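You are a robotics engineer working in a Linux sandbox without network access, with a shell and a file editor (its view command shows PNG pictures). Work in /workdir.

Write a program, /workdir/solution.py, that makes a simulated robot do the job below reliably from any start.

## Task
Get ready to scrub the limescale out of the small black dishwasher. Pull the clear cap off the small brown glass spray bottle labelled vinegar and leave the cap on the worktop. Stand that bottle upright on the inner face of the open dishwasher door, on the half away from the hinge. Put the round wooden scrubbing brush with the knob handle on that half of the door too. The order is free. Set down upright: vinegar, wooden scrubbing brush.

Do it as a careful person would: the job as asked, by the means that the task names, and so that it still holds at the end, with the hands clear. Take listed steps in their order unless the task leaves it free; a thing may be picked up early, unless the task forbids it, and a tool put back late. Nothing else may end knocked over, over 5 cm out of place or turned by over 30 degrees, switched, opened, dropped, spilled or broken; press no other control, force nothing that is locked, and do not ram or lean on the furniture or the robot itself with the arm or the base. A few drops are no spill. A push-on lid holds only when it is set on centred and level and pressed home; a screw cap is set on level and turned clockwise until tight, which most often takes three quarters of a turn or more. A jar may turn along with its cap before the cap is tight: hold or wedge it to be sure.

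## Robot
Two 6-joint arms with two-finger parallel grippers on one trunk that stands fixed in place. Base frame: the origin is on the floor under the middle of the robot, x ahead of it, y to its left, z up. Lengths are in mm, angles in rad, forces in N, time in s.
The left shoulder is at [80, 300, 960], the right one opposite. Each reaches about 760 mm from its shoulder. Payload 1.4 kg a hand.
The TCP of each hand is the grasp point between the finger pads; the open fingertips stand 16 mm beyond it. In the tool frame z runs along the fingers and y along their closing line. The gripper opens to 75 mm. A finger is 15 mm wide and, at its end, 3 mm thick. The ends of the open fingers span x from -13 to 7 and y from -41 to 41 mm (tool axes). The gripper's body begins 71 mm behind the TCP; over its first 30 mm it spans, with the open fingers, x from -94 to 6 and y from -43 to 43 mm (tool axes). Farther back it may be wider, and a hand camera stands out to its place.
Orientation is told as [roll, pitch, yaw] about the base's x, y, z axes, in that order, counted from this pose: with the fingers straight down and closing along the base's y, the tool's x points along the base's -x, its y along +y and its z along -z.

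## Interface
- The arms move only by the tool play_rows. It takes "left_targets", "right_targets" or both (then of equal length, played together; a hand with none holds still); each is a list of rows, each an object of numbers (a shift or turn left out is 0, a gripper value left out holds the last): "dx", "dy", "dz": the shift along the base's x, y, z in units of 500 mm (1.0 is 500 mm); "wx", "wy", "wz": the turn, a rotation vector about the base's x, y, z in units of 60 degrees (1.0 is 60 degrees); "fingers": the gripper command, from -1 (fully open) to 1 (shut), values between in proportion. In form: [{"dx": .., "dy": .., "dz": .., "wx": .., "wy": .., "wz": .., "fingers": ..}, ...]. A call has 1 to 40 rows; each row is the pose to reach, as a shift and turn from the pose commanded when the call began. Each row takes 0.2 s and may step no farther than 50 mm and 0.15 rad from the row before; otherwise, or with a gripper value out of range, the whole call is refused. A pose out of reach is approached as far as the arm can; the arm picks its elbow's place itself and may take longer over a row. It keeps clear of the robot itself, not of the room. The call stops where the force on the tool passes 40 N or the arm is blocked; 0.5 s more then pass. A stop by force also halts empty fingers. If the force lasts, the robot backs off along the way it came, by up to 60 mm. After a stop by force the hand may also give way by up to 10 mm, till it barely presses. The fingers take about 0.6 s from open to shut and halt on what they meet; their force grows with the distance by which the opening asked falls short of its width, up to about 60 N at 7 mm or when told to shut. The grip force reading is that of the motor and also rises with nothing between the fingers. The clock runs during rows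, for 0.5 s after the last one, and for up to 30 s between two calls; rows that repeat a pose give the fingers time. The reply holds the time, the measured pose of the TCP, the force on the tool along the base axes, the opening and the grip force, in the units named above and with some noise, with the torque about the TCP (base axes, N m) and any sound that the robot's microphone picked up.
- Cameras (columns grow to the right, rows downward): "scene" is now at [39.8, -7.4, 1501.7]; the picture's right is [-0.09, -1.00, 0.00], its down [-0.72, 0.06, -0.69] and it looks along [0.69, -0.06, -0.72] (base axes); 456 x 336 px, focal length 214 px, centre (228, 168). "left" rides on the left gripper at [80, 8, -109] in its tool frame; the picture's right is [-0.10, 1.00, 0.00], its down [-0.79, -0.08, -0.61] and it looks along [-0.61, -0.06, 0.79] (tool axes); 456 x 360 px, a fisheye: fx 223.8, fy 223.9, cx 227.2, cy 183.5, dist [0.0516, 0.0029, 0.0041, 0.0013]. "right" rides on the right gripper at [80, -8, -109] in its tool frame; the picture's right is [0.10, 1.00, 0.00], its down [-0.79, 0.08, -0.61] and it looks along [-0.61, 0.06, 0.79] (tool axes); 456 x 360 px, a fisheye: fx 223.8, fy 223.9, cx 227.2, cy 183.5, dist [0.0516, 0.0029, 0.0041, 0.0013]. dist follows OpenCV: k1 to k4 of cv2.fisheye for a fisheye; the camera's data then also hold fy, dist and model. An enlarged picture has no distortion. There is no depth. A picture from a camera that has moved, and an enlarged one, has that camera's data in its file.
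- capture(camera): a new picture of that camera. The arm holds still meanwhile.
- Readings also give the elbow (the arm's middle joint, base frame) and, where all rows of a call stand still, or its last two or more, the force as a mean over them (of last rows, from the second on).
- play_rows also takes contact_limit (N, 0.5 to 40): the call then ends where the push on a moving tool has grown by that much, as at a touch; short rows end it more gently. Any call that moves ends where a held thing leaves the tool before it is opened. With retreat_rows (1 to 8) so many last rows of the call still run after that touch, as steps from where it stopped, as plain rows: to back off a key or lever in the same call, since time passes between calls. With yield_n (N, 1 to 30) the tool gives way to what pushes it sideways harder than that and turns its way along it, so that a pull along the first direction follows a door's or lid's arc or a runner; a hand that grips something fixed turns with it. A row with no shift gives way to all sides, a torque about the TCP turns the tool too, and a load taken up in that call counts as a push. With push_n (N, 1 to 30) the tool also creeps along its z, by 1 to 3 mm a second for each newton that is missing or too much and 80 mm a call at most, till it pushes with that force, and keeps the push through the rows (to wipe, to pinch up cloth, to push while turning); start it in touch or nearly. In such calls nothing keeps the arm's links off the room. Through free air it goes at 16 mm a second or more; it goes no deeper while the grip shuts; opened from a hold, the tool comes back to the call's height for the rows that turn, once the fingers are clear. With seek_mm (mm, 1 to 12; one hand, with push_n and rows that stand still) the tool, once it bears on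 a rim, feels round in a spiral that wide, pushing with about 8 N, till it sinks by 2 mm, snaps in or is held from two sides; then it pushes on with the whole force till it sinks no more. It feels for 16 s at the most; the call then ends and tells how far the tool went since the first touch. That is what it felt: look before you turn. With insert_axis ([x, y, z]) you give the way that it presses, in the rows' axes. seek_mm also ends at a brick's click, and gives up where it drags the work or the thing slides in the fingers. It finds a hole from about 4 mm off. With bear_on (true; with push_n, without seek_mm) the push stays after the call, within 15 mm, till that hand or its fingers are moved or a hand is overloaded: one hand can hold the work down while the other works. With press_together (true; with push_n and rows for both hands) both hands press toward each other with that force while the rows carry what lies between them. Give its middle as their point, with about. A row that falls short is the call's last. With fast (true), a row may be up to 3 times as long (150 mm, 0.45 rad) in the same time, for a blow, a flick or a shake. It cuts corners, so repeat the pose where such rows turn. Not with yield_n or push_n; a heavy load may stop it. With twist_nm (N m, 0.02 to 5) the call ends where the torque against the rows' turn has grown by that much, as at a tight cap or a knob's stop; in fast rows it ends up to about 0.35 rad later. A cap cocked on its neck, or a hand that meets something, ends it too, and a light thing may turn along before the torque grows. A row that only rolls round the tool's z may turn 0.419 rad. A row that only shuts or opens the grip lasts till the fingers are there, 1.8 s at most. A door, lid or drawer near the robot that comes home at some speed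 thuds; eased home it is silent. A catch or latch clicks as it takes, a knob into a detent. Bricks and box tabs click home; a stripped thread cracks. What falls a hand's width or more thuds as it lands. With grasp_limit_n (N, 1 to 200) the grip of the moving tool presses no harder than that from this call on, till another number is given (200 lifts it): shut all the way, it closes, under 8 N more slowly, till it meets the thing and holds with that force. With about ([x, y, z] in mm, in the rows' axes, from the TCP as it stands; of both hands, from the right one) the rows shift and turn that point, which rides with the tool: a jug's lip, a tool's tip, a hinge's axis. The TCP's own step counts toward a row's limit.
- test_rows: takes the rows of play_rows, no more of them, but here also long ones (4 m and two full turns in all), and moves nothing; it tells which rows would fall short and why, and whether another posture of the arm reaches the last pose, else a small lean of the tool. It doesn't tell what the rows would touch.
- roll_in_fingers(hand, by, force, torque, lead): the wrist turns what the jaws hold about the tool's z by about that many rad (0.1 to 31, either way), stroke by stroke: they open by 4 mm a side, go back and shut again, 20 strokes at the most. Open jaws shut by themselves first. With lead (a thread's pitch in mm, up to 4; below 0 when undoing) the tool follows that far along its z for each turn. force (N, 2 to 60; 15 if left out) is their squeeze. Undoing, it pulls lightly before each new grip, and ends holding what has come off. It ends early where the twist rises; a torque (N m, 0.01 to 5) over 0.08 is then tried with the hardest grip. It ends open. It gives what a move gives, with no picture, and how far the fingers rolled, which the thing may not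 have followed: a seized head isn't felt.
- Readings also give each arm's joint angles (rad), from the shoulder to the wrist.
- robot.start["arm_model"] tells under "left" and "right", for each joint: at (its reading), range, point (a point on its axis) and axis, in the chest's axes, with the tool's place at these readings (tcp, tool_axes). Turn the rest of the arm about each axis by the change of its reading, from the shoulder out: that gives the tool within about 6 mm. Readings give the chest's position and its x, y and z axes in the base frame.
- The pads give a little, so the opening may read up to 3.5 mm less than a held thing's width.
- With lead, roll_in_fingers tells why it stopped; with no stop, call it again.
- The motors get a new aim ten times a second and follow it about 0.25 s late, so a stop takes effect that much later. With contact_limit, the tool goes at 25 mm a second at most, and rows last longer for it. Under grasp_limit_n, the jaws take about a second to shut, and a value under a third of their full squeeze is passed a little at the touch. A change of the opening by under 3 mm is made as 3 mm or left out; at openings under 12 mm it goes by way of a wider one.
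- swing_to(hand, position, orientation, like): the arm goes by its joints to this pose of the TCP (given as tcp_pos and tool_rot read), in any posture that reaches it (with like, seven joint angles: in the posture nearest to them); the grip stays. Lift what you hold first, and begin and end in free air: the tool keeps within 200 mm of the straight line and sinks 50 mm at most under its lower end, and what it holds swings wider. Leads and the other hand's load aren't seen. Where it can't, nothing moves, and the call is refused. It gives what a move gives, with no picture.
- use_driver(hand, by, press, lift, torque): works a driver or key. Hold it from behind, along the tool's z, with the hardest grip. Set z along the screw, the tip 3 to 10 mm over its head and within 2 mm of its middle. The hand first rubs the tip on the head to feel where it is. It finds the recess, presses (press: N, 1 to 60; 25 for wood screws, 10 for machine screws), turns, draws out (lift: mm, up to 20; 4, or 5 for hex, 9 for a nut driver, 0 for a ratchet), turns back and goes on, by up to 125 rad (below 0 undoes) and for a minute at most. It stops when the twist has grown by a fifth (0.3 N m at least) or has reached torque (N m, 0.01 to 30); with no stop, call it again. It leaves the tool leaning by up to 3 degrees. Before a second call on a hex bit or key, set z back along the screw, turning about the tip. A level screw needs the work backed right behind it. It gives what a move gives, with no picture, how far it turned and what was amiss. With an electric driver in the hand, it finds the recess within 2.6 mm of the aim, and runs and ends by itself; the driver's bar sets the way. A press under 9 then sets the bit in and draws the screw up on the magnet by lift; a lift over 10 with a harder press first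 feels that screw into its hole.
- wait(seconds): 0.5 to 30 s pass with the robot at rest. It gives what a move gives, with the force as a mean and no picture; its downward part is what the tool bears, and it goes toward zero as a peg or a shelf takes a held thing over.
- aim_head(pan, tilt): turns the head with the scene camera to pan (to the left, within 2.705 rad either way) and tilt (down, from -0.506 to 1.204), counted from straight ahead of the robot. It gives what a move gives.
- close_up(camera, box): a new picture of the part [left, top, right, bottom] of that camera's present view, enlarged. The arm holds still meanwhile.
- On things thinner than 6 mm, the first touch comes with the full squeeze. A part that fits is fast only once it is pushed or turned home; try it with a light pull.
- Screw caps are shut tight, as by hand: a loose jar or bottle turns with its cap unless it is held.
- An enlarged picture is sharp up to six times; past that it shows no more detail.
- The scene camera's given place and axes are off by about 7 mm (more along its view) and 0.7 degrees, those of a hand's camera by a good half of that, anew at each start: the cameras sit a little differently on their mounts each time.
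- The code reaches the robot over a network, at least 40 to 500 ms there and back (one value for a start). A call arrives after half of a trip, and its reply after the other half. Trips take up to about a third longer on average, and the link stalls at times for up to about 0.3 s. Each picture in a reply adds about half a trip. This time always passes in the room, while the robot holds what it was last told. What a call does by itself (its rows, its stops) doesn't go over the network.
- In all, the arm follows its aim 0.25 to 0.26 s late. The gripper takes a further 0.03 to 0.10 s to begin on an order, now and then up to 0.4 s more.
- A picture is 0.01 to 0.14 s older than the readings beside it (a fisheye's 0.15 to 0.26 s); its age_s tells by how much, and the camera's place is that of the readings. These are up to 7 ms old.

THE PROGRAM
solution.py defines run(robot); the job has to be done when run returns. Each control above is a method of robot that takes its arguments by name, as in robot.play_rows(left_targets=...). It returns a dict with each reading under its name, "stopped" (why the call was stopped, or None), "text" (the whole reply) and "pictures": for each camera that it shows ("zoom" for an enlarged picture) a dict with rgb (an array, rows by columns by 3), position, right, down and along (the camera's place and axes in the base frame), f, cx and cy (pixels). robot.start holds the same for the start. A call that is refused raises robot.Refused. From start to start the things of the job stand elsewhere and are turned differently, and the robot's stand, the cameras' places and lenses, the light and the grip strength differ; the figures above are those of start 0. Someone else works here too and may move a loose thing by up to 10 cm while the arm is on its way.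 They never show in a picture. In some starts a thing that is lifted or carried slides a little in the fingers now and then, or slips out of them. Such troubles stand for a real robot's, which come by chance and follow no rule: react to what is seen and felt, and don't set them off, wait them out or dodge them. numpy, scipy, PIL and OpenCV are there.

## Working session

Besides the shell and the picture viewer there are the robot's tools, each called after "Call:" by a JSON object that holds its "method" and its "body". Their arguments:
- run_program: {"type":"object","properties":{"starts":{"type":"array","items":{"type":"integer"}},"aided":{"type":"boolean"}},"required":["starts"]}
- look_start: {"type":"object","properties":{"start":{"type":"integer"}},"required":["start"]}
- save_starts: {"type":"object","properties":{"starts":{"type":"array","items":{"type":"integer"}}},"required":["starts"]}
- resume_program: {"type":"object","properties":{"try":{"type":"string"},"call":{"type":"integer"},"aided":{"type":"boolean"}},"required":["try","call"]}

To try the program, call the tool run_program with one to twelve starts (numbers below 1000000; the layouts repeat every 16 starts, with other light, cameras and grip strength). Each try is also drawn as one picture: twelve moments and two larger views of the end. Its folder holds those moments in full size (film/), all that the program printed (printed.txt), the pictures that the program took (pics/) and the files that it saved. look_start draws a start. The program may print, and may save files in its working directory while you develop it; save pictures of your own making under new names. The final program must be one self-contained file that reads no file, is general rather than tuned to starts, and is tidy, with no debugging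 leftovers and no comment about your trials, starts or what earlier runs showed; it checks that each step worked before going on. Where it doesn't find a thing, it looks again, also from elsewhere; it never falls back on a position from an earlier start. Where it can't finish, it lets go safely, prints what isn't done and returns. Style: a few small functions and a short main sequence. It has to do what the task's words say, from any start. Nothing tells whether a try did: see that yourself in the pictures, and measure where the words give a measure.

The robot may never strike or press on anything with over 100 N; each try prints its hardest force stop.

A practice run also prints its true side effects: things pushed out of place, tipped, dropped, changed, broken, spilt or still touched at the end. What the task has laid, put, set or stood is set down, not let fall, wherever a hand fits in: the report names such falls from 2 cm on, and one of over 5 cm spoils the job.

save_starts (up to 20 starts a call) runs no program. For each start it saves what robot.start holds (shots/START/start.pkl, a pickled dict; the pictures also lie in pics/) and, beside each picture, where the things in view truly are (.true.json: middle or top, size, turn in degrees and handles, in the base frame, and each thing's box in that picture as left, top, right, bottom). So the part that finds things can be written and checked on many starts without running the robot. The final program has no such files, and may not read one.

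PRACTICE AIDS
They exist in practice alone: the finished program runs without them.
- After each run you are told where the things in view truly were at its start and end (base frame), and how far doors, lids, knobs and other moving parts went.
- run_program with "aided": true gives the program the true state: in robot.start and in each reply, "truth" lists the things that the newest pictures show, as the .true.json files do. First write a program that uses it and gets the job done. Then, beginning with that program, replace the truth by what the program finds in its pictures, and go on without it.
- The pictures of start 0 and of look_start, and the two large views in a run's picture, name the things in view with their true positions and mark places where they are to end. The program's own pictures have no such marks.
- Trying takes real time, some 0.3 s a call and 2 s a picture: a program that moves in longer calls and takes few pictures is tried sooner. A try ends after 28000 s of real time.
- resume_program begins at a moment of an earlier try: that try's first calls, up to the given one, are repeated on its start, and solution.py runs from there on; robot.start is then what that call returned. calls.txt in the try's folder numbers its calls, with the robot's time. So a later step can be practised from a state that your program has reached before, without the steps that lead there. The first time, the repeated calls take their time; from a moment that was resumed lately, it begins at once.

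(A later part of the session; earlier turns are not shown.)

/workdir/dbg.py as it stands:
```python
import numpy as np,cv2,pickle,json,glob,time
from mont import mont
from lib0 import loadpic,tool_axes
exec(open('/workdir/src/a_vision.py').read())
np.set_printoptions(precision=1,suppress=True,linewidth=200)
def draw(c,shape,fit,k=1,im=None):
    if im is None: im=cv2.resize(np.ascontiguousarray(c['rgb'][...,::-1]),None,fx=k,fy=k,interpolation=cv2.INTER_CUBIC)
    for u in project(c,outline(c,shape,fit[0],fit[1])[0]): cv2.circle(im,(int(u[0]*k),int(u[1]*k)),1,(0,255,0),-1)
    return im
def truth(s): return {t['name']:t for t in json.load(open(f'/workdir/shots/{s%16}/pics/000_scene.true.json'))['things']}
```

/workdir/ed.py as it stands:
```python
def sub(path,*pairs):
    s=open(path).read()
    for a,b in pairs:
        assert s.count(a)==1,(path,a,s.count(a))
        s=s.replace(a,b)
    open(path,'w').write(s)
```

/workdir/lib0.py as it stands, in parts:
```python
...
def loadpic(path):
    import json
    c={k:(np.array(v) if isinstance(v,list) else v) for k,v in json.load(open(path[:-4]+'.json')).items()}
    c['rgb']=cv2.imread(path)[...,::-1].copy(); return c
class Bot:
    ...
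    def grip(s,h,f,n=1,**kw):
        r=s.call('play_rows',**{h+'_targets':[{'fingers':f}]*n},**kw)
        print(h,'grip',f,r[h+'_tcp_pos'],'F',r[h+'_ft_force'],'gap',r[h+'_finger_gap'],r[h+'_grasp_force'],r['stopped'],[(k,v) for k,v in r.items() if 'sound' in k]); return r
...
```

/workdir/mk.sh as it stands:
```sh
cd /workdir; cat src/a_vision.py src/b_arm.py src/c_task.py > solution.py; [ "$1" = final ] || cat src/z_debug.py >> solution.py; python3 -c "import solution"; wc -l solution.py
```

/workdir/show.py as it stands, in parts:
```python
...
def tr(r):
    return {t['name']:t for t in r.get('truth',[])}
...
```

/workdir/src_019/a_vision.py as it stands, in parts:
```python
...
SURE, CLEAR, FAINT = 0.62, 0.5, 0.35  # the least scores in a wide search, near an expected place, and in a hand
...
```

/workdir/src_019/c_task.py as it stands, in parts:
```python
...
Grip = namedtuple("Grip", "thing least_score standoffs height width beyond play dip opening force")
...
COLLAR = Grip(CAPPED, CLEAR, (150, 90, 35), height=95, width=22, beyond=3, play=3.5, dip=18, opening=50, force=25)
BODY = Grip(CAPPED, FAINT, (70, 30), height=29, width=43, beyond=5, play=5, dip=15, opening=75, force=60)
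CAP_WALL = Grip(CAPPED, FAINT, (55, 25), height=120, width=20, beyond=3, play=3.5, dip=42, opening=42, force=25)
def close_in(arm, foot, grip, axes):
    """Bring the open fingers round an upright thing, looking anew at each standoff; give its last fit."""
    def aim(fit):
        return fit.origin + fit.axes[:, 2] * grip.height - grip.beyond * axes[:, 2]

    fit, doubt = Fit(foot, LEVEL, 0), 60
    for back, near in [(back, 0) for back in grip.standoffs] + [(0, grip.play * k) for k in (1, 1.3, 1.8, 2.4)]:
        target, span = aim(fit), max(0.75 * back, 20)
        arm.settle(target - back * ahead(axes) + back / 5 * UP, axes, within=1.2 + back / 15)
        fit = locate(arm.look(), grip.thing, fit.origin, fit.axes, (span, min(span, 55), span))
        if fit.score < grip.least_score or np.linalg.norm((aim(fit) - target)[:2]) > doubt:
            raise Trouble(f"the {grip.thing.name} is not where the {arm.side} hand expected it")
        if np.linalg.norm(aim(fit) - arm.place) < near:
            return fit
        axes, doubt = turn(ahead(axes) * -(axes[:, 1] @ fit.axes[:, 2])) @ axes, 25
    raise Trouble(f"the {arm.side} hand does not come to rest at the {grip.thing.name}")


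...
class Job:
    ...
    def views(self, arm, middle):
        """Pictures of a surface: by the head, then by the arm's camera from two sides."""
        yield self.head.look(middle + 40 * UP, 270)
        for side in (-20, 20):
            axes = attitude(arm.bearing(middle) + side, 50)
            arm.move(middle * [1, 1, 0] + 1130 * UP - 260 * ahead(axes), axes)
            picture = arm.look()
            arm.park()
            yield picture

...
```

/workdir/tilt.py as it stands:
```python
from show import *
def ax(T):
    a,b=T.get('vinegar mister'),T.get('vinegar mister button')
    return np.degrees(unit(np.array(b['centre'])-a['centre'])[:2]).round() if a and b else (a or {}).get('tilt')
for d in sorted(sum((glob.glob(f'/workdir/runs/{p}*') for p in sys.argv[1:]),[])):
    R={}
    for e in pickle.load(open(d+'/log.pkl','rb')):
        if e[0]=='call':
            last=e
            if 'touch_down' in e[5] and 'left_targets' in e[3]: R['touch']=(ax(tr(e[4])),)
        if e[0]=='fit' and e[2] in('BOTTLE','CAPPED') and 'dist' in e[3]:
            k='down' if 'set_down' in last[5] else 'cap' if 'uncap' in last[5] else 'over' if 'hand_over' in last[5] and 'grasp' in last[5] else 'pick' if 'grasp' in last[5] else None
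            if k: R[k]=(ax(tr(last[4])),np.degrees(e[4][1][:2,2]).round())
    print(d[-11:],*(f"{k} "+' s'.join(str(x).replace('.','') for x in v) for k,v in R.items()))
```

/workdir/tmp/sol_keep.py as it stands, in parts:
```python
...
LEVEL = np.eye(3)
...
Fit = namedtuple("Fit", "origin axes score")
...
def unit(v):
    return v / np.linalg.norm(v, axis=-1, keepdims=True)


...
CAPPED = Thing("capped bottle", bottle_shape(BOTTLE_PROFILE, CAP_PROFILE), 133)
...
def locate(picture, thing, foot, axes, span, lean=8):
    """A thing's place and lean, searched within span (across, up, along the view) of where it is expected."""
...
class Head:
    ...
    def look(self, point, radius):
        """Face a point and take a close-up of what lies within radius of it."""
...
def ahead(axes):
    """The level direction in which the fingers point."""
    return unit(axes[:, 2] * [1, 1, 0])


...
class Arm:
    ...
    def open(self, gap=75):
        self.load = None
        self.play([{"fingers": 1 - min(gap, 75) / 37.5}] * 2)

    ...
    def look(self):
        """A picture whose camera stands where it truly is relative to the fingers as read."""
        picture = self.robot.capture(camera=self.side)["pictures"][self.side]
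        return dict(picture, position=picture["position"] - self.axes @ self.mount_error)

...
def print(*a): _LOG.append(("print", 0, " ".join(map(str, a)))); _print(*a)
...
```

View /workdir/tmp/m.png

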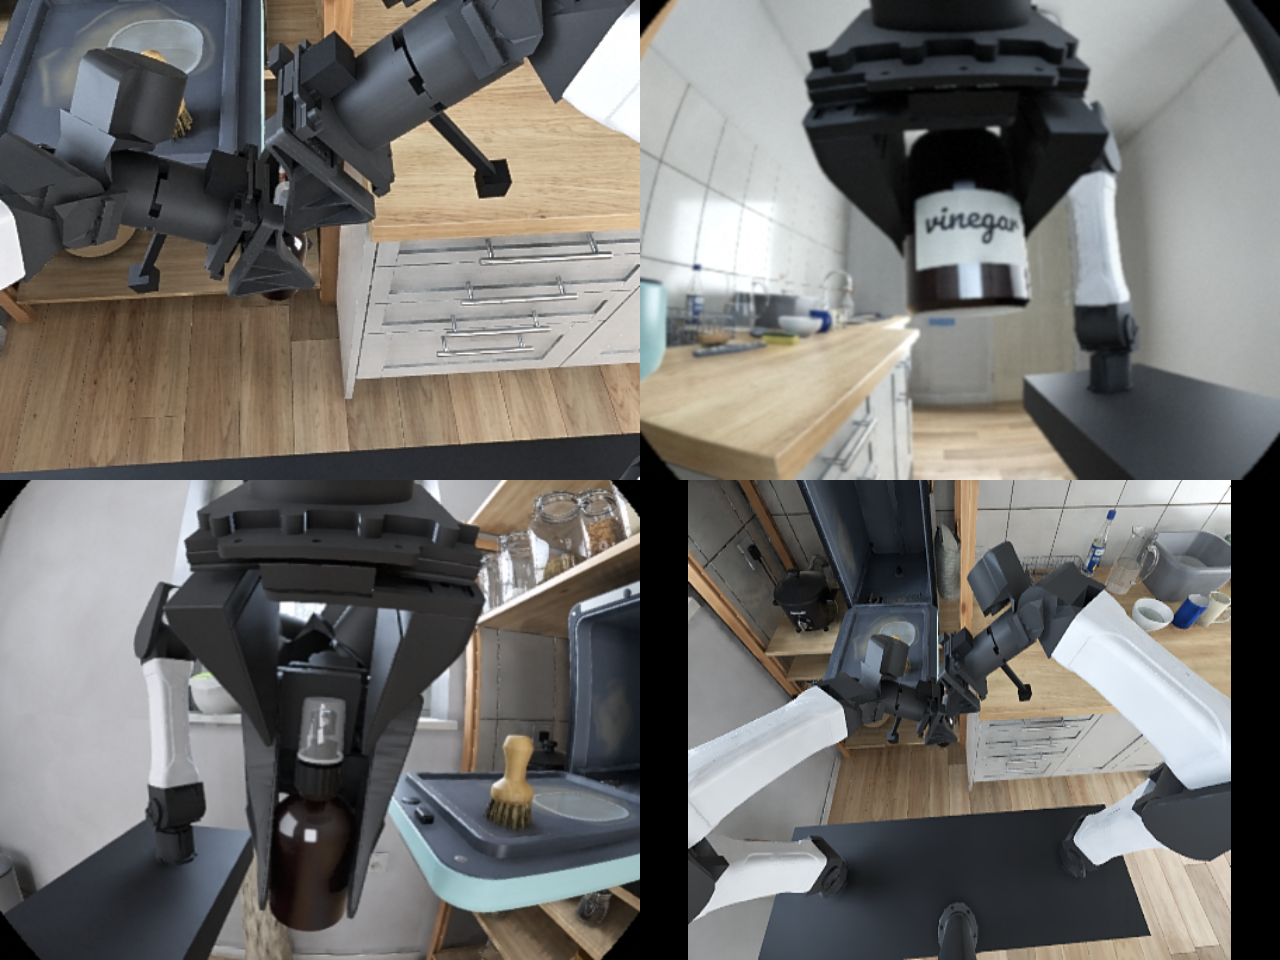

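```bash
cd /workdir && cat > solution.py <<'E'
import numpy as np, pickle
def run(robot):
    v=robot.capture(camera="left")
    print(v.get("truth"))
    s=robot.wait(seconds=0.5)
    for k in s:
        if k not in("text","pictures","truth"): print(k,s[k])
E
python3 - <<'E'
import sys; sys.path.insert(0,'.')
from dbg import *
fs=sorted(glob.glob('runs/020_start1613/pics/*.png'))
print([f[-13:] for f in fs[:42]])
E
grep -n capture runs/020_start1613/calls.txt | head -32 | tr '\n' ';'
```

```text
['/000_left.png', '000_right.png', '000_scene.png', '006_right.png', '/012_left.png', '015_scene.png', '/016_zoom.png', '018_scene.png', '/019_zoom.png', '024_scene.png', '/025_zoom.png', '027_right.png', '030_right.png', '032_right.png', '037_right.png', '043_right.png', '046_right.png', '079_scene.png', '/080_zoom.png', '082_scene.png', '/083_zoom.png', '088_scene.png', '/089_zoom.png', '091_right.png', '095_right.png', '098_right.png', '103_right.png', '110_right.png', '/116_left.png', '/120_left.png', '/122_left.png', '/126_left.png', '/130_left.png', '/134_left.png', '142_right.png', '145_right.png', '155_right.png', '165_right.png', '175_right.png', '187_right.png', '194_right.png', '198_right.png']
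5:5 9.5 s capture;10:10 18.6 s capture;12:12 20.3 s capture;15:15 22.6 s capture;20:20 29.5 s capture;23:23 31.4 s capture;25:25 35.6 s capture;27:27 38.8 s capture;31:31 43.0 s capture;35:35 51.7 s capture;37:37 57.6 s capture;64:64 91.6 s capture;67:67 93.8 s capture;72:72 100.0 s capture;75:75 102.2 s capture;78:78 109.7 s capture;80:80 114.6 s capture;85:85 120.0 s capture;90:90 133.0 s capture;95:95 144.0 s capture;98:98 149.0 s capture;100:100 150.9 s capture;104:104 154.7 s capture;107:107 157.4 s capture;111:111 161.4 s capture;118:118 171.5 s capture;121:121 175.3 s capture;130:130 184.5 s capture;139:139 193.5 s capture;148:148 202.4 s capture;159:159 211.6 s capture;165:165 220.6 s capture;
```

Call:
{"method": "resume_program", "body": {"try": "020_start1613", "call": 111, "aided": true}}

```text
start 1613: the program ran to its end; ended at 163 s after 2 calls; force stops 0; side effects: mister is still touched; picture: runs/023_start1613/film.png
truly, at the start (base frame, mm): vinegar mister middle [567.0, -274.0, 915.0], turned 101.0 degrees; open dishwasher door top [506.0, 201.0, 1008.0], turned 0.0 degrees; wooden scrubbing brush middle [550.0, -200.0, 907.0], turned 0.0 degrees; dishwasher door middle [581.0, 201.0, 987.0], turned to 89.0 degrees (shut 0.0, open 89.0); herbs jar clip middle [762.0, 416.0, 787.0], turned to -0.0 degrees (shut 0.0, open 80.0); turmeric jar clip middle [766.0, 493.0, 787.0], turned to -0.0 degrees (shut 0.0, open 80.0); top kitchen unit drawer middle [773.0, -375.0, 733.0], slid to 0.0 (shut 0.0, open 655.0); chilli jar clip middle [769.0, 303.0, 787.0], turned to -0.0 degrees (shut 0.0, open 80.0); herbs jar lid middle [800.0, 429.0, 809.0], turned to -0.0 degrees (shut 0.0, open 150.0); chilli jar lid middle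 [800.0, 329.0, 809.0], turned to -0.0 degrees (shut 0.0, open 150.0); herbs jar middle [796.0, 428.0, 766.0], turned -70.0 degrees; turmeric jar lid middle [801.0, 513.0, 809.0], turned to -0.0 degrees (shut 0.0, open 150.0); chilli jar middle [796.0, 327.0, 766.0], turned -50.0 degrees; pepper jar clip middle [768.0, 209.0, 787.0], turned to -0.0 degrees (shut 0.0, open 80.0); turmeric jar middle [797.0, 511.0, 766.0], turned -60.0 degrees
truly, at the end (base frame, mm): vinegar mister middle [276.0, -25.0, 1102.0], turned -172.0 degrees; open dishwasher door top [506.0, 201.0, 1008.0], turned 0.0 degrees; wooden scrubbing brush middle [493.0, 137.0, 1055.0], turned 49.0 degrees; vinegar mister cap middle [272.0, -25.0, 1164.0], turned -172.0 degrees; vinegar mister button middle [272.0, -25.0, 1168.0], slid to -0.0 (shut 0.0, open 4.0); dishwasher door middle [581.0, 201.0, 987.0], turned to 89.0 degrees (shut 0.0, open 89.0)
truly, parts that move: dishwasher door turns from 0 (shut) to 89 (open) degrees: 89 at the start, 89 to 89 on the way, 89 at the end; herbs jar clip turns from 0 (shut) to 80 (open) degrees: -0 at the start, -0 to -0 on the way, -0 at the end; turmeric jar clip turns from 0 (shut) to 80 (open) degrees: -0 at the start, -0 to -0 on the way, -0 at the end; top kitchen unit drawer slides from 0 (shut) to 655 (open) mm: 0 at the start, 0 to 0 on the way, 0 at the end; chilli jar clip turns from 0 (shut) to 80 (open) degrees: -0 at the start, -0 to -0 on the way, -0 at the end; herbs jar lid turns from 0 (shut) to 150 (open) degrees: -0 at the start, -0 to -0 on the way, -0 at the end; chilli jar lid turns from 0 (shut) to 150 (open) degrees: -0 at the start, -0 to -0 on the way, -0 at the end; turmeric jar lid turns from 0 (shut) to 150 (open) degrees: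 -0 at the start, -0 to -0 on the way, -0 at the end
[{'name': 'vinegar mister', 'centre': [276.0, -25.0, 1102.0], 'size': [46.0, 46.0, 111.0], 'yaw': -172.0, 'tilt': 3, 'foot_top_z': [1045.0, 1159.0]}, {'name': 'open dishwasher door', 'top': [506.0, 201.0, 1008.0], 'size': [100.0, 220.0], 'yaw': 0.0}, {'name': 'wooden scrubbing brush', 'centre': [493.0, 137.0, 1055.0], 'size': [49.0, 48.0, 94.0], 'yaw': 49.0, 'tilt': 1, 'foot_top_z': [1007.0, 1103.0]}, {'name': 'dishwasher door', 'centre': [581.0, 201.0, 987.0], 'handles': [[414.0, 206.0, 939.0]], 'moves': 'turns', 'axis': [0.0, -1.0, 0.0], 'pivot': [758.0, 201.0, 982.0], 'now': 89.0, 'shut_open': [0.0, 89.0]}]
stopped None
t 162.8
left_tcp_pos [274.3, -48.4, 1098.9]
left_tool_rot [0.319, -1.303, -1.878]
left_ft_force [-1.0, 2.6, -1.9]
left_mean force [-1.81, 2.33, -1.51]
left_ft_torque [0.07, 0.03, 0.05]
left_finger_gap 75.0
left_grasp_force 0.0
left_joint angles [0.764, -0.209, 0.0, 2.059, 0.07, 0.819, -0.33]
left_elbow [34.9, 324.0, 1217.8]
right_tcp_pos [281.4, -26.2, 1132.0]
right_tool_rot [-0.028, -1.265, 1.611]
right_ft_force [-0.6, -0.6, -1.9]
right_mean force [-0.54, -0.67, -2.06]
right_ft_torque [0.03, -0.01, -0.02]
right_finger_gap 21.8
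right_grasp_force 24.3
right_joint angles [0.524, -0.278, 0.0, 1.888, 0.531, 0.59, -0.499]
right_elbow [15.1, -325.9, 1214.0]
chest position [0.1, -0.1, 960.1]
chest axes [[1.0, 0.0, 0.0], [0.0, 1.0, 0.0], [0.0, 0.0, 1.0]]
head pan, tilt [-0.492, 0.785]
```

```bash
cd /workdir && cp tmp/sol_keep.py solution.py; cat > tmp/q.py <<'E'
import sys; sys.path.insert(0,'.')
from dbg import *
ims=[]; fit=Fit(np.array([280,-25,1038.]),LEVEL,0)
for i,n in enumerate((116,120,122,126,130,134)):
    c=loadpic(f'runs/020_start1613/pics/{n}_left.png'); sp=[52,22,20,20,20,20][i]
    fit=locate(c,CAPPED,fit.origin,fit.axes,(sp,)*3); print(n,c['position'],fit.origin+fit.axes[:,2]*29,np.degrees(fit.axes[:2,2]),round(fit.score,2))
    im=draw(c,CAPPED.shape,fit,2)
    ims.append(np.ascontiguousarray(im[::-1,::-1][100:600,250:650]))
cv2.imwrite('tmp/m.png',np.vstack([np.hstack(ims[:3]),np.hstack(ims[3:])]))
E
python3 tmp/q.py; cat ev5.py | head -60; cat mkset2.py
```

```text
116 [ 289.2  176.4 1036.7] [ 271.8  -47.1 1091.7] [-5.6  6.8] 0.63
120 [ 286.4  113.1 1047.3] [ 271.1  -39.7 1095. ] [-5.2  7.3] 0.46
122 [ 285.4   94.7 1047.2] [ 269.5  -51.9 1098. ] [-8.9  8.3] 0.47
126 [ 285.2   83.6 1049.7] [ 269.7  -38.7 1093.2] [-5.5  2.1] 0.54
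130 [ 282.1   94.8 1047.3] [ 273.4  -53.1 1098.1] [-4.5  8.1] 0.49
134 [ 286.7   77.8 1048. ] [ 269.2  -45.5 1096.4] [-6.5  9.7] 0.43
import os; os.environ['OMP_NUM_THREADS']=os.environ['OPENBLAS_NUM_THREADS']='1'
from show import *
from multiprocessing import Pool
def one(d):
    cv2.setNumThreads(1); out=[]; prev=None
    for e in pickle.load(open(d+'/log.pkl','rb')):
        if e[0]=='call':
            last=e
            if 'open' in e[5]: prev=None
        if e[0]=='fit' and 'close_in' in last[5]:
            kind='brush' if e[2]=='BRUSH' else 'cap' if 'uncap' in last[5] else 'over' if 'hand_over' in last[5] else 'pick'
            f=Fit(*e[4])
            if prev is not None:
                g=locate(pic(d,e),globals()[e[2]],prev.origin,prev.axes,(20,20,20)); h=dict(brush=65,cap=120,over=29,pick=95)[kind]
                a=lambda x:x.origin+x.axes[:,2]*h
                if f.score>.6 or kind!='brush': out.append((kind,f.score,g.score,np.linalg.norm(a(f)-a(pf)),np.linalg.norm(a(g)-a(prev)),np.degrees(np.arccos(f.axes[2,2])),np.degrees(np.arccos(g.axes[2,2])))); prev=g
            else: prev=f
            pf=f
    return out
with Pool(2) as P: R=sum(P.map(one,sorted(sum((glob.glob(f'/workdir/runs/{p}*') for p in sys.argv[1:]),[]))),[])
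for k in ('brush','pick','over','cap'):
    v=np.array([r[1:] for r in R if r[0]==k]); dd=np.sort(v[:,1]-v[:,0])*100
    print(k,len(v),'gain',dd[:4].round(),dd[-5:].round(),'jump',np.percentile(v[:,2],[50,90,100]),np.percentile(v[:,3],[50,90,100]),'lean',np.percentile(v[:,4],[50,100]),np.percentile(v[:,5],[50,100]))
# left-camera looks at the bottle, with the truth
from show import *
out=[]
for d in sorted(sum((glob.glob(f'/workdir/runs/{p}*') for p in sys.argv[1:]),[])):
    for e in pickle.load(open(d+'/log.pkl','rb')):
        if e[0]=='call':
            last=e
            if 'left_tcp_pos' in e[4]: rd=e[4]
        if e[0]=='fit' and last[3].get('camera')=='left' and e[2] in('BOTTLE','CAPPED'):
            out.append(dict(run=d.split('/')[-1],call=e[1],key='down' if 'set_down' in last[5] else 'over',pic=pic(d,e),prior=e[5],fit=e[4],T=tr(last[4]),tcp=np.array(rd['left_tcp_pos']),rot=rd['left_tool_rot']))
pickle.dump(out,open('tmp/set2.pkl','wb')); print(len(out))
ims=[]
for key in('over','down'):
    for r in list({r['run']:r for r in out if r['key']==key}.values())[-16:]:
        im=draw(r['pic'],BOTTLE.shape,r['fit']) if key=='down' else r['pic']['rgb'][...,::-1]
        im=np.ascontiguousarray(im[::-1,::-1][50:270,135:315]); cv2.putText(im,r['run'][9:],(2,16),0,.5,(0,255,255),1); ims.append(im)
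cv2.imwrite('tmp/m.png',np.vstack([np.hstack(ims[i:i+8]) for i in range(0,32,8)]))
```

View /workdir/tmp/m.png

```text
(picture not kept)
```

```bash
cd /workdir && cat > ev7.py <<'E'
from show import *
rows=[]
for d in sorted(sum((glob.glob(f'/workdir/runs/{p}*') for p in sys.argv[1:]),[])):
    if not os.path.exists(d+'/log.pkl'): continue
    ys=[];cap=[];T={};rd=None;over=None;capr=None
    for e in pickle.load(open(d+'/log.pkl','rb')):
        if e[0]=='call':
            last=e; T.update(tr(e[4]))
            if 'left_tcp_pos' in e[4]: rd=e[4]
        if e[0]=='fit' and 'close_in' in last[5] and 'hand_over' in last[5] and not cap:
            f=Fit(*e[4]); ys.append((f.origin+f.axes[:,2]*29)[1]-rd['right_tcp_pos'][1]); over=(rd,T.get('vinegar mister'),T.get('vinegar mister cap'))
        if e[0]=='fit' and 'close_in' in last[5] and 'uncap' in last[5]:
            f=Fit(*e[4]); cap.append((f.origin+f.axes[:,2]*29)[1]-rd['left_tcp_pos'][1])
    if not ys: continue
    rd,b,c=over; s=''
    if b and c:
        b,c=np.array(b['centre']),np.array(c['centre']); ax=unit(c-b)
        s=f"trueGrip-R {(b-ax*26)[1]-rd['right_tcp_pos'][1]:5.1f} trueCollar-R {(b+ax*40)[1]-rd['right_tcp_pos'][1]:5.1f}"
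    LR=rd['left_tcp_pos'][1]-rd['right_tcp_pos'][1]
    print(d.split('/')[-1].ljust(14),s,f'L-R {LR:5.1f} capfit-L {np.median(cap) if cap else 0:5.1f}',np.round(ys))
E
python3 ev7.py 013 014 015 016 017 018 021
```

```text
013_start1     trueGrip-R  -1.1 trueCollar-R  -1.1 L-R  -5.3 capfit-L  18.9 [-10. -16. -12. -11. -12.]
013_start12    trueGrip-R  -7.3 trueCollar-R  -6.3 L-R  -0.7 capfit-L   8.8 [-10. -10.  -4.  -5.]
013_start15    trueGrip-R   2.9 trueCollar-R   3.9 L-R  -1.6 capfit-L   0.0 [-41.  -7. -36.  -6. -39.  -5. -38.  -5. -37.  -6. -34.  -5. -36.  -6.]
013_start6     trueGrip-R  -1.7 trueCollar-R  -6.0 L-R  -6.4 capfit-L  21.6 [-22. -19. -15. -11. -14.]
013_start7     trueGrip-R   2.8 trueCollar-R   4.9 L-R   5.7 capfit-L -12.1 [-4.  1.  1.]
013_start9     trueGrip-R  -1.4 trueCollar-R  -2.4 L-R  -6.4 capfit-L   1.9 [-43. -77.  -1.  -8. -11. -14.]
014_start0     trueGrip-R   0.6 trueCollar-R   2.7 L-R  -1.1 capfit-L   2.6 [-10. -12.  -5.  -7.  -8.]
014_start15    trueGrip-R   0.5 trueCollar-R   3.7 L-R  -6.8 capfit-L   7.7 [ -8.  -6. -11. -10.]
014_start2     trueGrip-R   3.7 trueCollar-R   3.7 L-R   3.8 capfit-L  -4.8 [ 6. -4.  0.  0.]
014_start4     trueGrip-R  -0.5 trueCollar-R   1.6 L-R  -4.1 capfit-L   3.7 [-13. -12.  -8.  -7.]
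014_start5     trueGrip-R  -6.0 trueCollar-R  -6.0 L-R  -2.7 capfit-L   8.4 [-14. -14. -19.  -9. -16. -10. -10. -15.  -8.  -8.]
014_start8     trueGrip-R   2.2 trueCollar-R   2.2 L-R   6.9 capfit-L  -5.6 [-9. -3.  6.  1.  1.]
015_start11    trueGrip-R  -2.1 trueCollar-R  -1.1 L-R   0.9 capfit-L   2.5 [-9. -8. -3. -2.]
015_start13    trueGrip-R  -2.6 trueCollar-R  -0.5 L-R  -5.2 capfit-L  -0.9 [-16. -14. -10. -12.]
015_start14    trueGrip-R   2.8 trueCollar-R   3.8 L-R  -2.5 capfit-L   8.6 [-10. -10.  -4.  -4.  -6.  -4.]
015_start17    trueGrip-R   0.8 trueCollar-R  -0.2 L-R  -9.3 capfit-L  22.5 [ -8. -15. -12.]
015_start19    trueGrip-R  -0.8 trueCollar-R  -2.9 L-R   3.3 capfit-L  15.4 [ -8.  -7.  -4. -15.  -2.  -5.]
015_start22    trueGrip-R  -3.1 trueCollar-R  -5.2 L-R -13.6 capfit-L  29.4 [-21. -22. -18. -17.]
015_start26    trueGrip-R   0.2 trueCollar-R  -1.9 L-R   1.1 capfit-L   9.5 [-10. -13.  -8.  -4.  -7.]
015_start28    trueGrip-R  -8.1 trueCollar-R  -9.1 L-R   2.1 capfit-L   5.6 [-13. -12.  -4.  -4.]
016_start32    trueGrip-R   3.0 trueCollar-R   3.0 L-R   4.3 capfit-L  -0.1 [-11.  -7.  -4.  -1.  -6.]
016_start33    trueGrip-R  -2.3 trueCollar-R  -2.3 L-R -14.4 capfit-L  25.9 [-20. -21. -18.]
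016_start34    trueGrip-R   3.2 trueCollar-R   3.2 L-R   7.0 capfit-L  -7.7 [ -8. -13. -15. -15.   1. -17.  -5.  -2. -16.   2. -10.   1.  -6.  -2. -14.   2.   5.]
016_start35    trueGrip-R  -0.5 trueCollar-R  -2.6 L-R  -0.7 capfit-L  11.9 [-8. -8. -3. -5. -3.]
016_start36    trueGrip-R   2.6 trueCollar-R   1.6 L-R   3.4 capfit-L  -2.4 [-22.  -8.  -1.  -1.]
016_start37    trueGrip-R  -1.3 trueCollar-R  -3.4 L-R   4.1 capfit-L   7.7 [-14. -10.  -6.  -2.  -3.]
016_start39    trueGrip-R   3.2 trueCollar-R   6.3 L-R  -3.2 capfit-L  -4.3 [-11. -10.  -7.  -7.]
016_start41    trueGrip-R   0.5 trueCollar-R  -0.5 L-R   8.9 capfit-L -11.7 [-6. -6. -0.  5.  1.]
016_start42    trueGrip-R  -2.0 trueCollar-R  -1.0 L-R -18.5 capfit-L  29.2 [-16. -16. -22. -24.]
016_start45    trueGrip-R  -9.2 trueCollar-R  -8.2 L-R -18.8 capfit-L   2.9 [-23. -23. -21.]
016_start46    trueGrip-R   3.0 trueCollar-R   5.1 L-R   5.3 capfit-L   3.1 [ 1. -5. -3. -0. -1.]
016_start47    trueGrip-R  -0.3 trueCollar-R   3.8 L-R  -5.0 capfit-L   6.5 [-13. -12.  -9. -10.]
017_start10    trueGrip-R  -2.0 trueCollar-R  -2.0 L-R  -0.8 capfit-L   7.6 [-15. -15.  -5.  -6.]
017_start32    trueGrip-R   0.1 trueCollar-R   4.4 L-R  -7.9 capfit-L   9.5 [-12. -13. -10.]
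017_start34    trueGrip-R   3.1 trueCollar-R   5.2 L-R  -2.7 capfit-L   1.9 [ -5.  -3. -13.  -7.  -9.]
017_start35    trueGrip-R  -6.4 trueCollar-R  -5.4 L-R  -5.6 capfit-L  11.8 [ -8. -12. -11.]
017_start47    trueGrip-R   0.9 trueCollar-R   4.1 L-R  -6.6 capfit-L   9.5 [-11. -11.  -9.]
021_start1613  trueGrip-R   0.0 trueCollar-R   0.0 L-R -12.5 capfit-L   8.0 [-19. -16. -25. -16. -10.]
```

```bash
cd /workdir && python3 - <<'E'
from ed import sub
sub('src/c_task.py',
('''BODY = Grip(CAPPED, FAINT, (70, 30), height=29, width=43, beyond=5, play=5''','''BODY = Grip(CAPPED, FAINT, (70, 30), height=29, width=43, beyond=0, play=4'''),
('''        if fit.score < grip.least_score or np''','''        if grip is BODY:  # glare narrows the glass, so the other hand's reading counts for more of its distance
            sight = aim(fit) - picture["position"]
            excess = (aim(fit) - foot) @ ahead(axes) / (sight @ ahead(axes))
            fit = fit._replace(origin=fit.origin - 0.6 * excess * sight)
        if fit.score < grip.least_score or np'''),
('''        fit = locate(arm.look(), grip.thing, fit.origin, fit.axes, (span''','''        picture = arm.look()
        fit = locate(picture, grip.thing, fit.origin, fit.axes, (span'''))
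E
sh mk.sh; python3 - <<'E'
import pickle,numpy as np
s=pickle.load(open('/workdir/shots/0/start.pkl','rb'))
m=s['arm_model']['right']
for k,v in m.items(): print(k,v)
E
cat runs/020_start1614/printed.txt; cat slip.py
```

```text
723 solution.py
at [-0.00419, 0.46705, 0.0, 1.62909, 1.04493, 1.56434, -0.00454]
range [[-2.58309, 3.01942], [-1.53589, 2.05949], [0.0, 0.0], [0.03491, 3.05433], [-1.53589, 1.53589], [0.03491, 3.10669], [-2.05949, 2.05949]]
point [[60.0, -300.0, -40.9], [80.0, -300.1, 0.0], [80.0, -300.1, 0.0], [198.9, -300.6, 235.7], [440.9, -301.6, 164.8], [480.5, -301.8, 90.8], [441.0, -301.4, 55.5]]
axis [[0.0, 0.0, 1.0], [0.0042, 1.0, 0.0], [0.0, 0.0, 0.0], [0.0042, 1.0, 0.0], [0.0042, 1.0, 0.0], [-1.0, 0.0042, -0.0005], [0.0005, 0.0065, -1.0]]
slides [False, False, False, False, False, False, False]
tcp [397.0, -300.5, -75.6]
tool_axes [[-1.0, -0.0002, -0.0005], [-0.0002, 1.0, 0.0065], [0.0005, 0.0065, -1.0]]
Trouble: the capped bottle slipped out of the right hand
Trouble: nothing that is still wanted is seen standing on the worktop
Trouble: nothing that is still wanted is seen standing on the worktop
Trouble: nothing that is still wanted is seen standing on the worktop
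Trouble: nothing that is still wanted is seen standing on the worktop
Trouble: nothing that is still wanted is seen standing on the worktop
Trouble: nothing that is still wanted is seen standing on the worktop
Not done: the cap pulled off and left on the worktop
Not done: the vinegar bottle upright on the outer half of the door
from show import *
for a in sys.argv[1:]:
    d=rundir(a); L=pickle.load(open(d+'/log.pkl','rb'))
    for k in [i for i,e in enumerate(L) if e[0]=='print' and ('slipped' in e[2] or 'left the' in e[2])][:2]:
        print(a,L[k][2]); nm=NAMES['BRUSH' if 'brush' in L[k][2] else 'BOTTLE']
        for i in range(k-5,k+9):
            e=L[i]
            if e[0]=='call':
                r=e[4]; t=tr(r).get(nm); rows=e[3].get('right_targets',[{}])
                print(' ',e[1],e[2][:7],len(rows),[round(rows[-1].get(x,0)*500) for x in('dx','dy','dz')],'t',r.get('t'),r.get('right_tcp_pos'),r.get('right_finger_gap'),r.get('right_grasp_force'),r['stopped'] or '',r.get('heard') or '',(t['centre'],t['tilt']) if t else '')
```

Call:
{"method": "run_program", "body": {"starts": [1613,22,42,33], "aided": true}}

```text
start 1613: the program ran to its end; ended at 283 s after 203 calls; force stops 0; side effects: none; picture: runs/024_start1613/film.png
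truly, at the start (base frame, mm): vinegar mister middle [567.0, -274.0, 915.0], turned 101.0 degrees; open dishwasher door top [506.0, 201.0, 1008.0], turned 0.0 degrees; wooden scrubbing brush middle [550.0, -200.0, 907.0], turned 0.0 degrees; dishwasher door middle [581.0, 201.0, 987.0], turned to 89.0 degrees (shut 0.0, open 89.0); herbs jar clip middle [762.0, 416.0, 787.0], turned to -0.0 degrees (shut 0.0, open 80.0); turmeric jar clip middle [766.0, 493.0, 787.0], turned to -0.0 degrees (shut 0.0, open 80.0); top kitchen unit drawer middle [773.0, -375.0, 733.0], slid to 0.0 (shut 0.0, open 655.0); chilli jar clip middle [769.0, 303.0, 787.0], turned to -0.0 degrees (shut 0.0, open 80.0); herbs jar lid middle [800.0, 429.0, 809.0], turned to -0.0 degrees (shut 0.0, open 150.0); chilli jar lid middle [800.0, 329.0, 809.0], turned to -0.0 degrees (shut 0.0, open 150.0); herbs jar middle [796.0, 428.0, 766.0], turned -70.0 degrees; turmeric jar lid middle [801.0, 513.0, 809.0], turned to -0.0 degrees (shut 0.0, open 150.0); chilli jar middle [796.0, 327.0, 766.0], turned -50.0 degrees; pepper jar clip middle [768.0, 209.0, 787.0], turned to -0.0 degrees (shut 0.0, open 80.0); turmeric jar middle [797.0, 511.0, 766.0], turned -60.0 degrees
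truly, at the end (base frame, mm): vinegar mister middle [490.0, 264.0, 1064.0], turned -81.0 degrees; open dishwasher door top [506.0, 201.0, 1008.0], turned 0.0 degrees; wooden scrubbing brush middle [489.0, 141.0, 1055.0], turned 34.0 degrees; vinegar mister button middle [491.0, 264.0, 1129.0], slid to -0.0 (shut 0.0, open 4.0); potted plant middle [324.0, 859.0, 1185.0], turned 0.0 degrees; vinegar mister cap middle [577.0, -271.0, 874.0], turned 101.0 degrees; dishwasher door middle [581.0, 201.0, 987.0], turned to 89.0 degrees (shut 0.0, open 89.0)
truly, parts that move: dishwasher door turns from 0 (shut) to 89 (open) degrees: 89 at the start, 89 to 89 on the way, 89 at the end; herbs jar clip turns from 0 (shut) to 80 (open) degrees: -0 at the start, -0 to -0 on the way, -0 at the end; turmeric jar clip turns from 0 (shut) to 80 (open) degrees: -0 at the start, -0 to -0 on the way, -0 at the end; top kitchen unit drawer slides from 0 (shut) to 655 (open) mm: 0 at the start, 0 to 0 on the way, 0 at the end; chilli jar clip turns from 0 (shut) to 80 (open) degrees: -0 at the start, -0 to -0 on the way, -0 at the end; herbs jar lid turns from 0 (shut) to 150 (open) degrees: -0 at the start, -0 to -0 on the way, -0 at the end; chilli jar lid turns from 0 (shut) to 150 (open) degrees: -0 at the start, -0 to -0 on the way, -0 at the end; turmeric jar lid turns from 0 (shut) to 150 (open) degrees: -0 at the start, -0 to -0 on the way, -0 at the end
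Trouble: the brush is not where the right hand expected it

start 22: the program ran to its end; ended at 285 s after 178 calls; force stops 0; side effects: none; picture: runs/024_start22/film.png
truly, at the start (base frame, mm): vinegar mister middle [664.0, -227.0, 915.0], turned -86.0 degrees; open dishwasher door top [555.0, 201.0, 1008.0], turned 0.0 degrees; wooden scrubbing brush middle [600.0, -200.0, 907.0], turned 0.0 degrees; vinegar mister cap middle [664.0, -227.0, 978.0], turned -86.0 degrees; vinegar mister button middle [664.0, -227.0, 981.0], slid to -0.0 (shut 0.0, open 4.0); dishwasher door middle [631.0, 200.0, 987.0], turned to 89.0 degrees (shut 0.0, open 89.0)
truly, at the end (base frame, mm): vinegar mister middle [551.0, 256.0, 1063.0], turned 88.0 degrees; open dishwasher door top [555.0, 201.0, 1008.0], turned 0.0 degrees; wooden scrubbing brush middle [544.0, 123.0, 1055.0], turned 32.0 degrees; vinegar mister button middle [552.0, 256.0, 1129.0], slid to -0.0 (shut 0.0, open 4.0); potted plant middle [374.0, 859.0, 1185.0], turned 0.0 degrees; vinegar mister cap middle [604.0, -203.0, 874.0], turned -83.0 degrees
truly, parts that move: vinegar mister button slides from 0 (shut) to 4 (open) mm: -0 at the start, -0 to -0 on the way, -0 at the end; dishwasher door turns from 0 (shut) to 89 (open) degrees: 89 at the start, 89 to 89 on the way, 89 at the end; top kitchen unit drawer slides from 0 (shut) to 655 (open) mm: 0 at the start, 0 to 0 on the way, 0 at the end; start key slides from 0 (shut) to 2 (open) mm: -0 at the start, -0 to -0 on the way, -0 at the end; power key slides from 0 (shut) to 2 (open) mm: -0 at the start, -0 to -0 on the way, -0 at the end; second kitchen unit drawer slides from 0 (shut) to 655 (open) mm: 0 at the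 start, 0 to 0 on the way, 0 at the end; sign slider slides from 0 (shut) to 58 (open) mm: 0 at the start, 0 to 0 on the way, 0 at the end; tub light button slides from 0 (shut) to 2 (open) mm: -0 at the start, -0 to -0 on the way, -0 at the end

start 42: the program ran to its end; ended at 316 s after 196 calls; force stops 0; side effects: none; picture: runs/024_start42/film.png
truly, at the start (base frame, mm): vinegar mister middle [756.0, -61.0, 915.0], turned -134.0 degrees; open dishwasher door top [455.0, 301.0, 1008.0], turned 0.0 degrees; wooden scrubbing brush middle [500.0, -100.0, 907.0], turned 0.0 degrees; dishwasher door middle [531.0, 300.0, 987.0], turned to 89.0 degrees (shut 0.0, open 89.0); top kitchen unit drawer middle [723.0, -275.0, 733.0], slid to 0.0 (shut 0.0, open 655.0); spray arm middle [745.0, -420.0, 868.0], turned 84.0 degrees; second kitchen unit drawer middle [723.0, -275.0, 600.0], slid to 0.0 (shut 0.0, open 655.0); nail brush middle [815.0, -430.0, 877.0], turned 88.0 degrees; vinegar mister cap middle [756.0, -61.0, 978.0], turned -134.0 degrees; vinegar mister button middle [756.0, -61.0, 981.0], slid to -0.0 (shut 0.0, open 4.0)
truly, at the end (base frame, mm): vinegar mister middle [438.0, 355.0, 1064.0], turned 29.0 degrees; open dishwasher door top [455.0, 301.0, 1008.0], turned 0.0 degrees; wooden scrubbing brush middle [433.0, 237.0, 1055.0], turned 27.0 degrees; vinegar mister button middle [439.0, 355.0, 1130.0], slid to -0.0 (shut 0.0, open 4.0); dishwasher door middle [531.0, 301.0, 987.0], turned to 89.0 degrees (shut 0.0, open 89.0); vinegar mister cap middle [465.0, -151.0, 874.0], turned -141.0 degrees; spray arm middle [745.0, -420.0, 868.0], turned 84.0 degrees; sponge middle [730.0, -620.0, 876.0]
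truly, parts that move: dishwasher door turns from 0 (shut) to 89 (open) degrees: 89 at the start, 89 to 89 on the way, 89 at the end; top kitchen unit drawer slides from 0 (shut) to 655 (open) mm: 0 at the start, 0 to 0 on the way, 0 at the end; second kitchen unit drawer slides from 0 (shut) to 655 (open) mm: 0 at the start, 0 to 0 on the way, 0 at the end; vinegar mister button slides from 0 (shut) to 4 (open) mm: -0 at the start, -0 to -0 on the way, -0 at the end; start key slides from 0 (shut) to 2 (open) mm: -0 at the start, -0 to -0 on the way, -0 at the end; power key slides from 0 (shut) to 2 (open) mm: -0 at the start, -0 to -0 on the way, -0 at the end; sign slider slides from 0 (shut) to 58 (open) mm: 0 at the start, 0 to 0 on the way, 0 at the end; tub light button slides from 0 (shut) to 2 (open) mm: -0 at the start, -0 to -0 on the way, -0 at the end
Trouble: the brush is not where the right hand expected it

start 33: the program ran to its end; ended at 275 s after 172 calls; force stops 0; side effects: none; picture: runs/024_start33/film.png
truly, at the start (base frame, mm): vinegar mister middle [651.0, -243.0, 915.0], turned 86.0 degrees; open dishwasher door top [555.0, 251.0, 1008.0], turned 0.0 degrees; wooden scrubbing brush middle [600.0, -150.0, 907.0], turned 0.0 degrees; vinegar mister cap middle [651.0, -243.0, 978.0], turned 86.0 degrees; vinegar mister button middle [651.0, -243.0, 981.0], slid to -0.0 (shut 0.0, open 4.0); dishwasher door middle [631.0, 250.0, 987.0], turned to 89.0 degrees (shut 0.0, open 89.0)
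truly, at the end (base frame, mm): vinegar mister middle [556.0, 299.0, 1063.0], turned -101.0 degrees; open dishwasher door top [555.0, 251.0, 1008.0], turned 0.0 degrees; wooden scrubbing brush middle [546.0, 173.0, 1055.0], turned 27.0 degrees; vinegar mister button middle [557.0, 299.0, 1129.0], slid to -0.0 (shut 0.0, open 4.0); dishwasher door middle [631.0, 251.0, 987.0], turned to 89.0 degrees (shut 0.0, open 89.0); potted plant middle [374.0, 909.0, 1185.0], turned 0.0 degrees
truly, parts that move: vinegar mister button slides from 0 (shut) to 4 (open) mm: -0 at the start, -0 to -0 on the way, -0 at the end; dishwasher door turns from 0 (shut) to 89 (open) degrees: 89 at the start, 89 to 89 on the way, 89 at the end; top kitchen unit drawer slides from 0 (shut) to 655 (open) mm: 0 at the start, 0 to 0 on the way, 0 at the end; start key slides from 0 (shut) to 2 (open) mm: -0 at the start, -0 to -0 on the way, -0 at the end; power key slides from 0 (shut) to 2 (open) mm: -0 at the start, -0 to -0 on the way, -0 at the end; second kitchen unit drawer slides from 0 (shut) to 655 (open) mm: 0 at the start, 0 to 0 on the way, 0 at the end; sign slider slides from 0 (shut) to 58 (open) mm: 0 at the start, 0 to 0 on the way, 0 at the end; tub light button slides from 0 (shut) to 2 (open) mm: -0 at the start, -0 to -0 on the way, -0 at the end
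```

```bash
cd /workdir; python3 ev7.py 024; python3 stats.py 024; python3 tilt.py 024; grep -l slipped runs/*/printed.txt; python3 slip.py $(grep -l slipped runs/*/printed.txt | cut -d/ -f2 | grep -v '^020') 2>&1 | cut -c1-190
```

```text
024_start1613  trueGrip-R   1.8 trueCollar-R   1.8 L-R  -7.2 capfit-L   4.7 [-22. -12. -23. -23.]
024_start22    trueGrip-R  -7.7 trueCollar-R  -5.6 L-R  -4.3 capfit-L  19.6 [-22. -25. -24. -26.]
024_start33    trueGrip-R  -4.0 trueCollar-R  -1.9 L-R  -3.5 capfit-L  14.3 [-16. -20. -15. -15.]
024_start42    trueGrip-R  -2.5 trueCollar-R  -2.5 L-R  -2.7 capfit-L   9.2 [-16. -19. -11. -20.]
024_start1613
   pull 3 pop F 2.1 L [273.0, -13.3, 1039.2] 43.2 20.5
   r 20.5 2 5 4 4 5 2 4 4 3 4 4 4 4 4 2 0 0 -0 | (860.0, 6)
   l 43.2 4 4 3 4 4 3 4 1 -0 0 -0 | (1006.0, 6)
   r 29.8 2 5 5 4 4 4 4 4 3 3 5 4 5 3 4 0 0 0 0 | (1008.0, 1)
024_start22
   r 29.4 6 11 8 6 1 -0 0 -6 3 3 | (1008.0, 1)
   pull 5 pop F 2.8 L [266.3, -1.4, 1014.7] 44.2 20.8
   r 20.8 2 2 3 3 2 2 2 5 3 5 4 4 4 0 0 0 -1 | (860.0, 3)
   l 44.2 4 4 4 3 4 2 4 3 2 5 1 1 0 -0 | (1007.0, 5)
024_start33
   r 29.3 5 8 12 4 0 0 0 -0 | (1009.0, 5)
   pull 4 pop F 5.3 L [267.6, -11.3, 1021.7] 43.7 20.3
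   r 20.3 4 4 4 4 4 3 5 3 4 5 3 4 -0 0 0 -1 | (860.0, 2)
   l 43.6 5 1 5 2 0 5 4 3 2 0 -0 -0 | (1007.0, 4)
024_start42
   6 ['get_ready', 'move', 'shift'] None None ['row 1 (row 1: joint 4 at its end (1 is at the shoulder); sho']
   r 29.6 7 10 10 8 4 2 -0 0 -5 -0 4 | (1009.0, 1)
   pull 6 pop F 7.5 L [259.9, 3.9, 998.6] 43.7 19.4
   r 19.4 3 3 5 4 4 5 3 4 4 4 4 3 1 -0 0 -1 | (860.0, 3)
   l 43.7 4 4 4 3 4 5 3 4 2 5 3 3 3 4 3 4 2 0 0 -0 | (1008.0, 2)
4_start1613 pick [0 0] s[ 1 -0] over [-3  0] s[-7 10] cap [-1 -6] s[ 2 -5] down [ 7 -4] s[ 3 -6] touch [ 5 -3]
024_start22 pick [0 0] s[-7 -1] over [3 2] s[ 1 14] cap [ 3 -7] s[  1 -14] down [ 7 -1] s[-11  -3] touch [ 5 -1]
024_start33 pick [0 0] s[-5 -2] over [2 2] s[0 3] cap [3 0] s[ 2 -5] down [ 2 -2] s[ 2 -0] touch [-3 -1]
024_start42 pick [0 0] s[-5  1] over [3 0] s[4 8] cap [ 2 -5] s[-0 -8] down [3 2] s[-4  2] touch [1 2]
runs/009_start10/printed.txt
runs/016_start32/printed.txt
runs/016_start35/printed.txt
runs/020_start1614/printed.txt
009_start10 the brush slipped out of the right hand
  27 play_ro 2 [-1, -1, -3] t 35.0 [495.6, -100.3, 945.3] 56.1 0.1   ([500.0, -100.0, 907.0], 0)
  28 capture 1 [0, 0, 0] t None None None None   ([500.0, -100.0, 907.0], 0)
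  29 play_ro 3 [0, 0, 0] t 38.0 [495.1, -100.4, 943.5] 30.0 33.3   ([500.0, -100.0, 907.0], 1)
  30 play_ro 6 [-5, -2, 70] t 40.5 [492.3, -102.4, 1002.3] 0.0 29.0 stopped in row 5 (right hand): the held thing left the tool; the commanded pose is now the measured one thud ([495.0, 165.
  31 play_ro 2 [0, 0, 0] t 41.8 [492.4, -102.6, 1002.4] 20.1 0.1   ([218.0, 439.0, 20.0], 98)
  32 play_ro 8 [0, 0, 98] t 44.0 [493.2, -101.9, 1092.5] 20.1 0.0   ([495.0, 343.0, 20.0], 98)
  33 play_ro 15 [-93, -378, 38] t 47.7 [398.9, -479.4, 1137.4] 20.1 0.1   ([220.0, 376.0, 20.0], 98)
  34 aim_hea 1 [0, 0, 0] t 49.0 [398.9, -479.5, 1137.4] 20.1 0.1   ([219.0, 381.0, 20.0], 98)
  35 capture 1 [0, 0, 0] t None None None None   ([219.0, 381.0, 20.0], 98)
  36 close_u 1 [0, 0, 0] t None None None None   ([219.0, 381.0, 20.0], 98)
009_start10 TROUBLE the bottle slipped out of the left hand
  69 play_ro 1 [0, 0, 0] t 102.2 [274.3, -44.4, 1138.6] 21.4 54.1   ([269.0, -48.0, 1091.0], 6)
  70 play_ro 2 [0, 0, 0] t 108.1 [274.4, -44.5, 1138.9] 39.9 0.0  thud ([297.0, -46.0, 21.0], 91)
  71 play_ro 6 [1, -70, 25] t 110.0 [280.1, -82.0, 1171.9] 38.9 0.0   ([297.0, -46.0, 21.0], 91)
  72 play_ro 1 [0, 0, 0] t 111.9 [275.8, -109.4, 1165.9] 51.5 0.0 stopped in row 3 (left hand): the held thing left the tool; the commanded pose is now the measured one  ([297.0, -46.0, 21.0
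Traceback (most recent call last):
  File "/workdir/slip.py", line 7, in <module>
    e=L[i]
      ~^^^
IndexError: list index out of range
```

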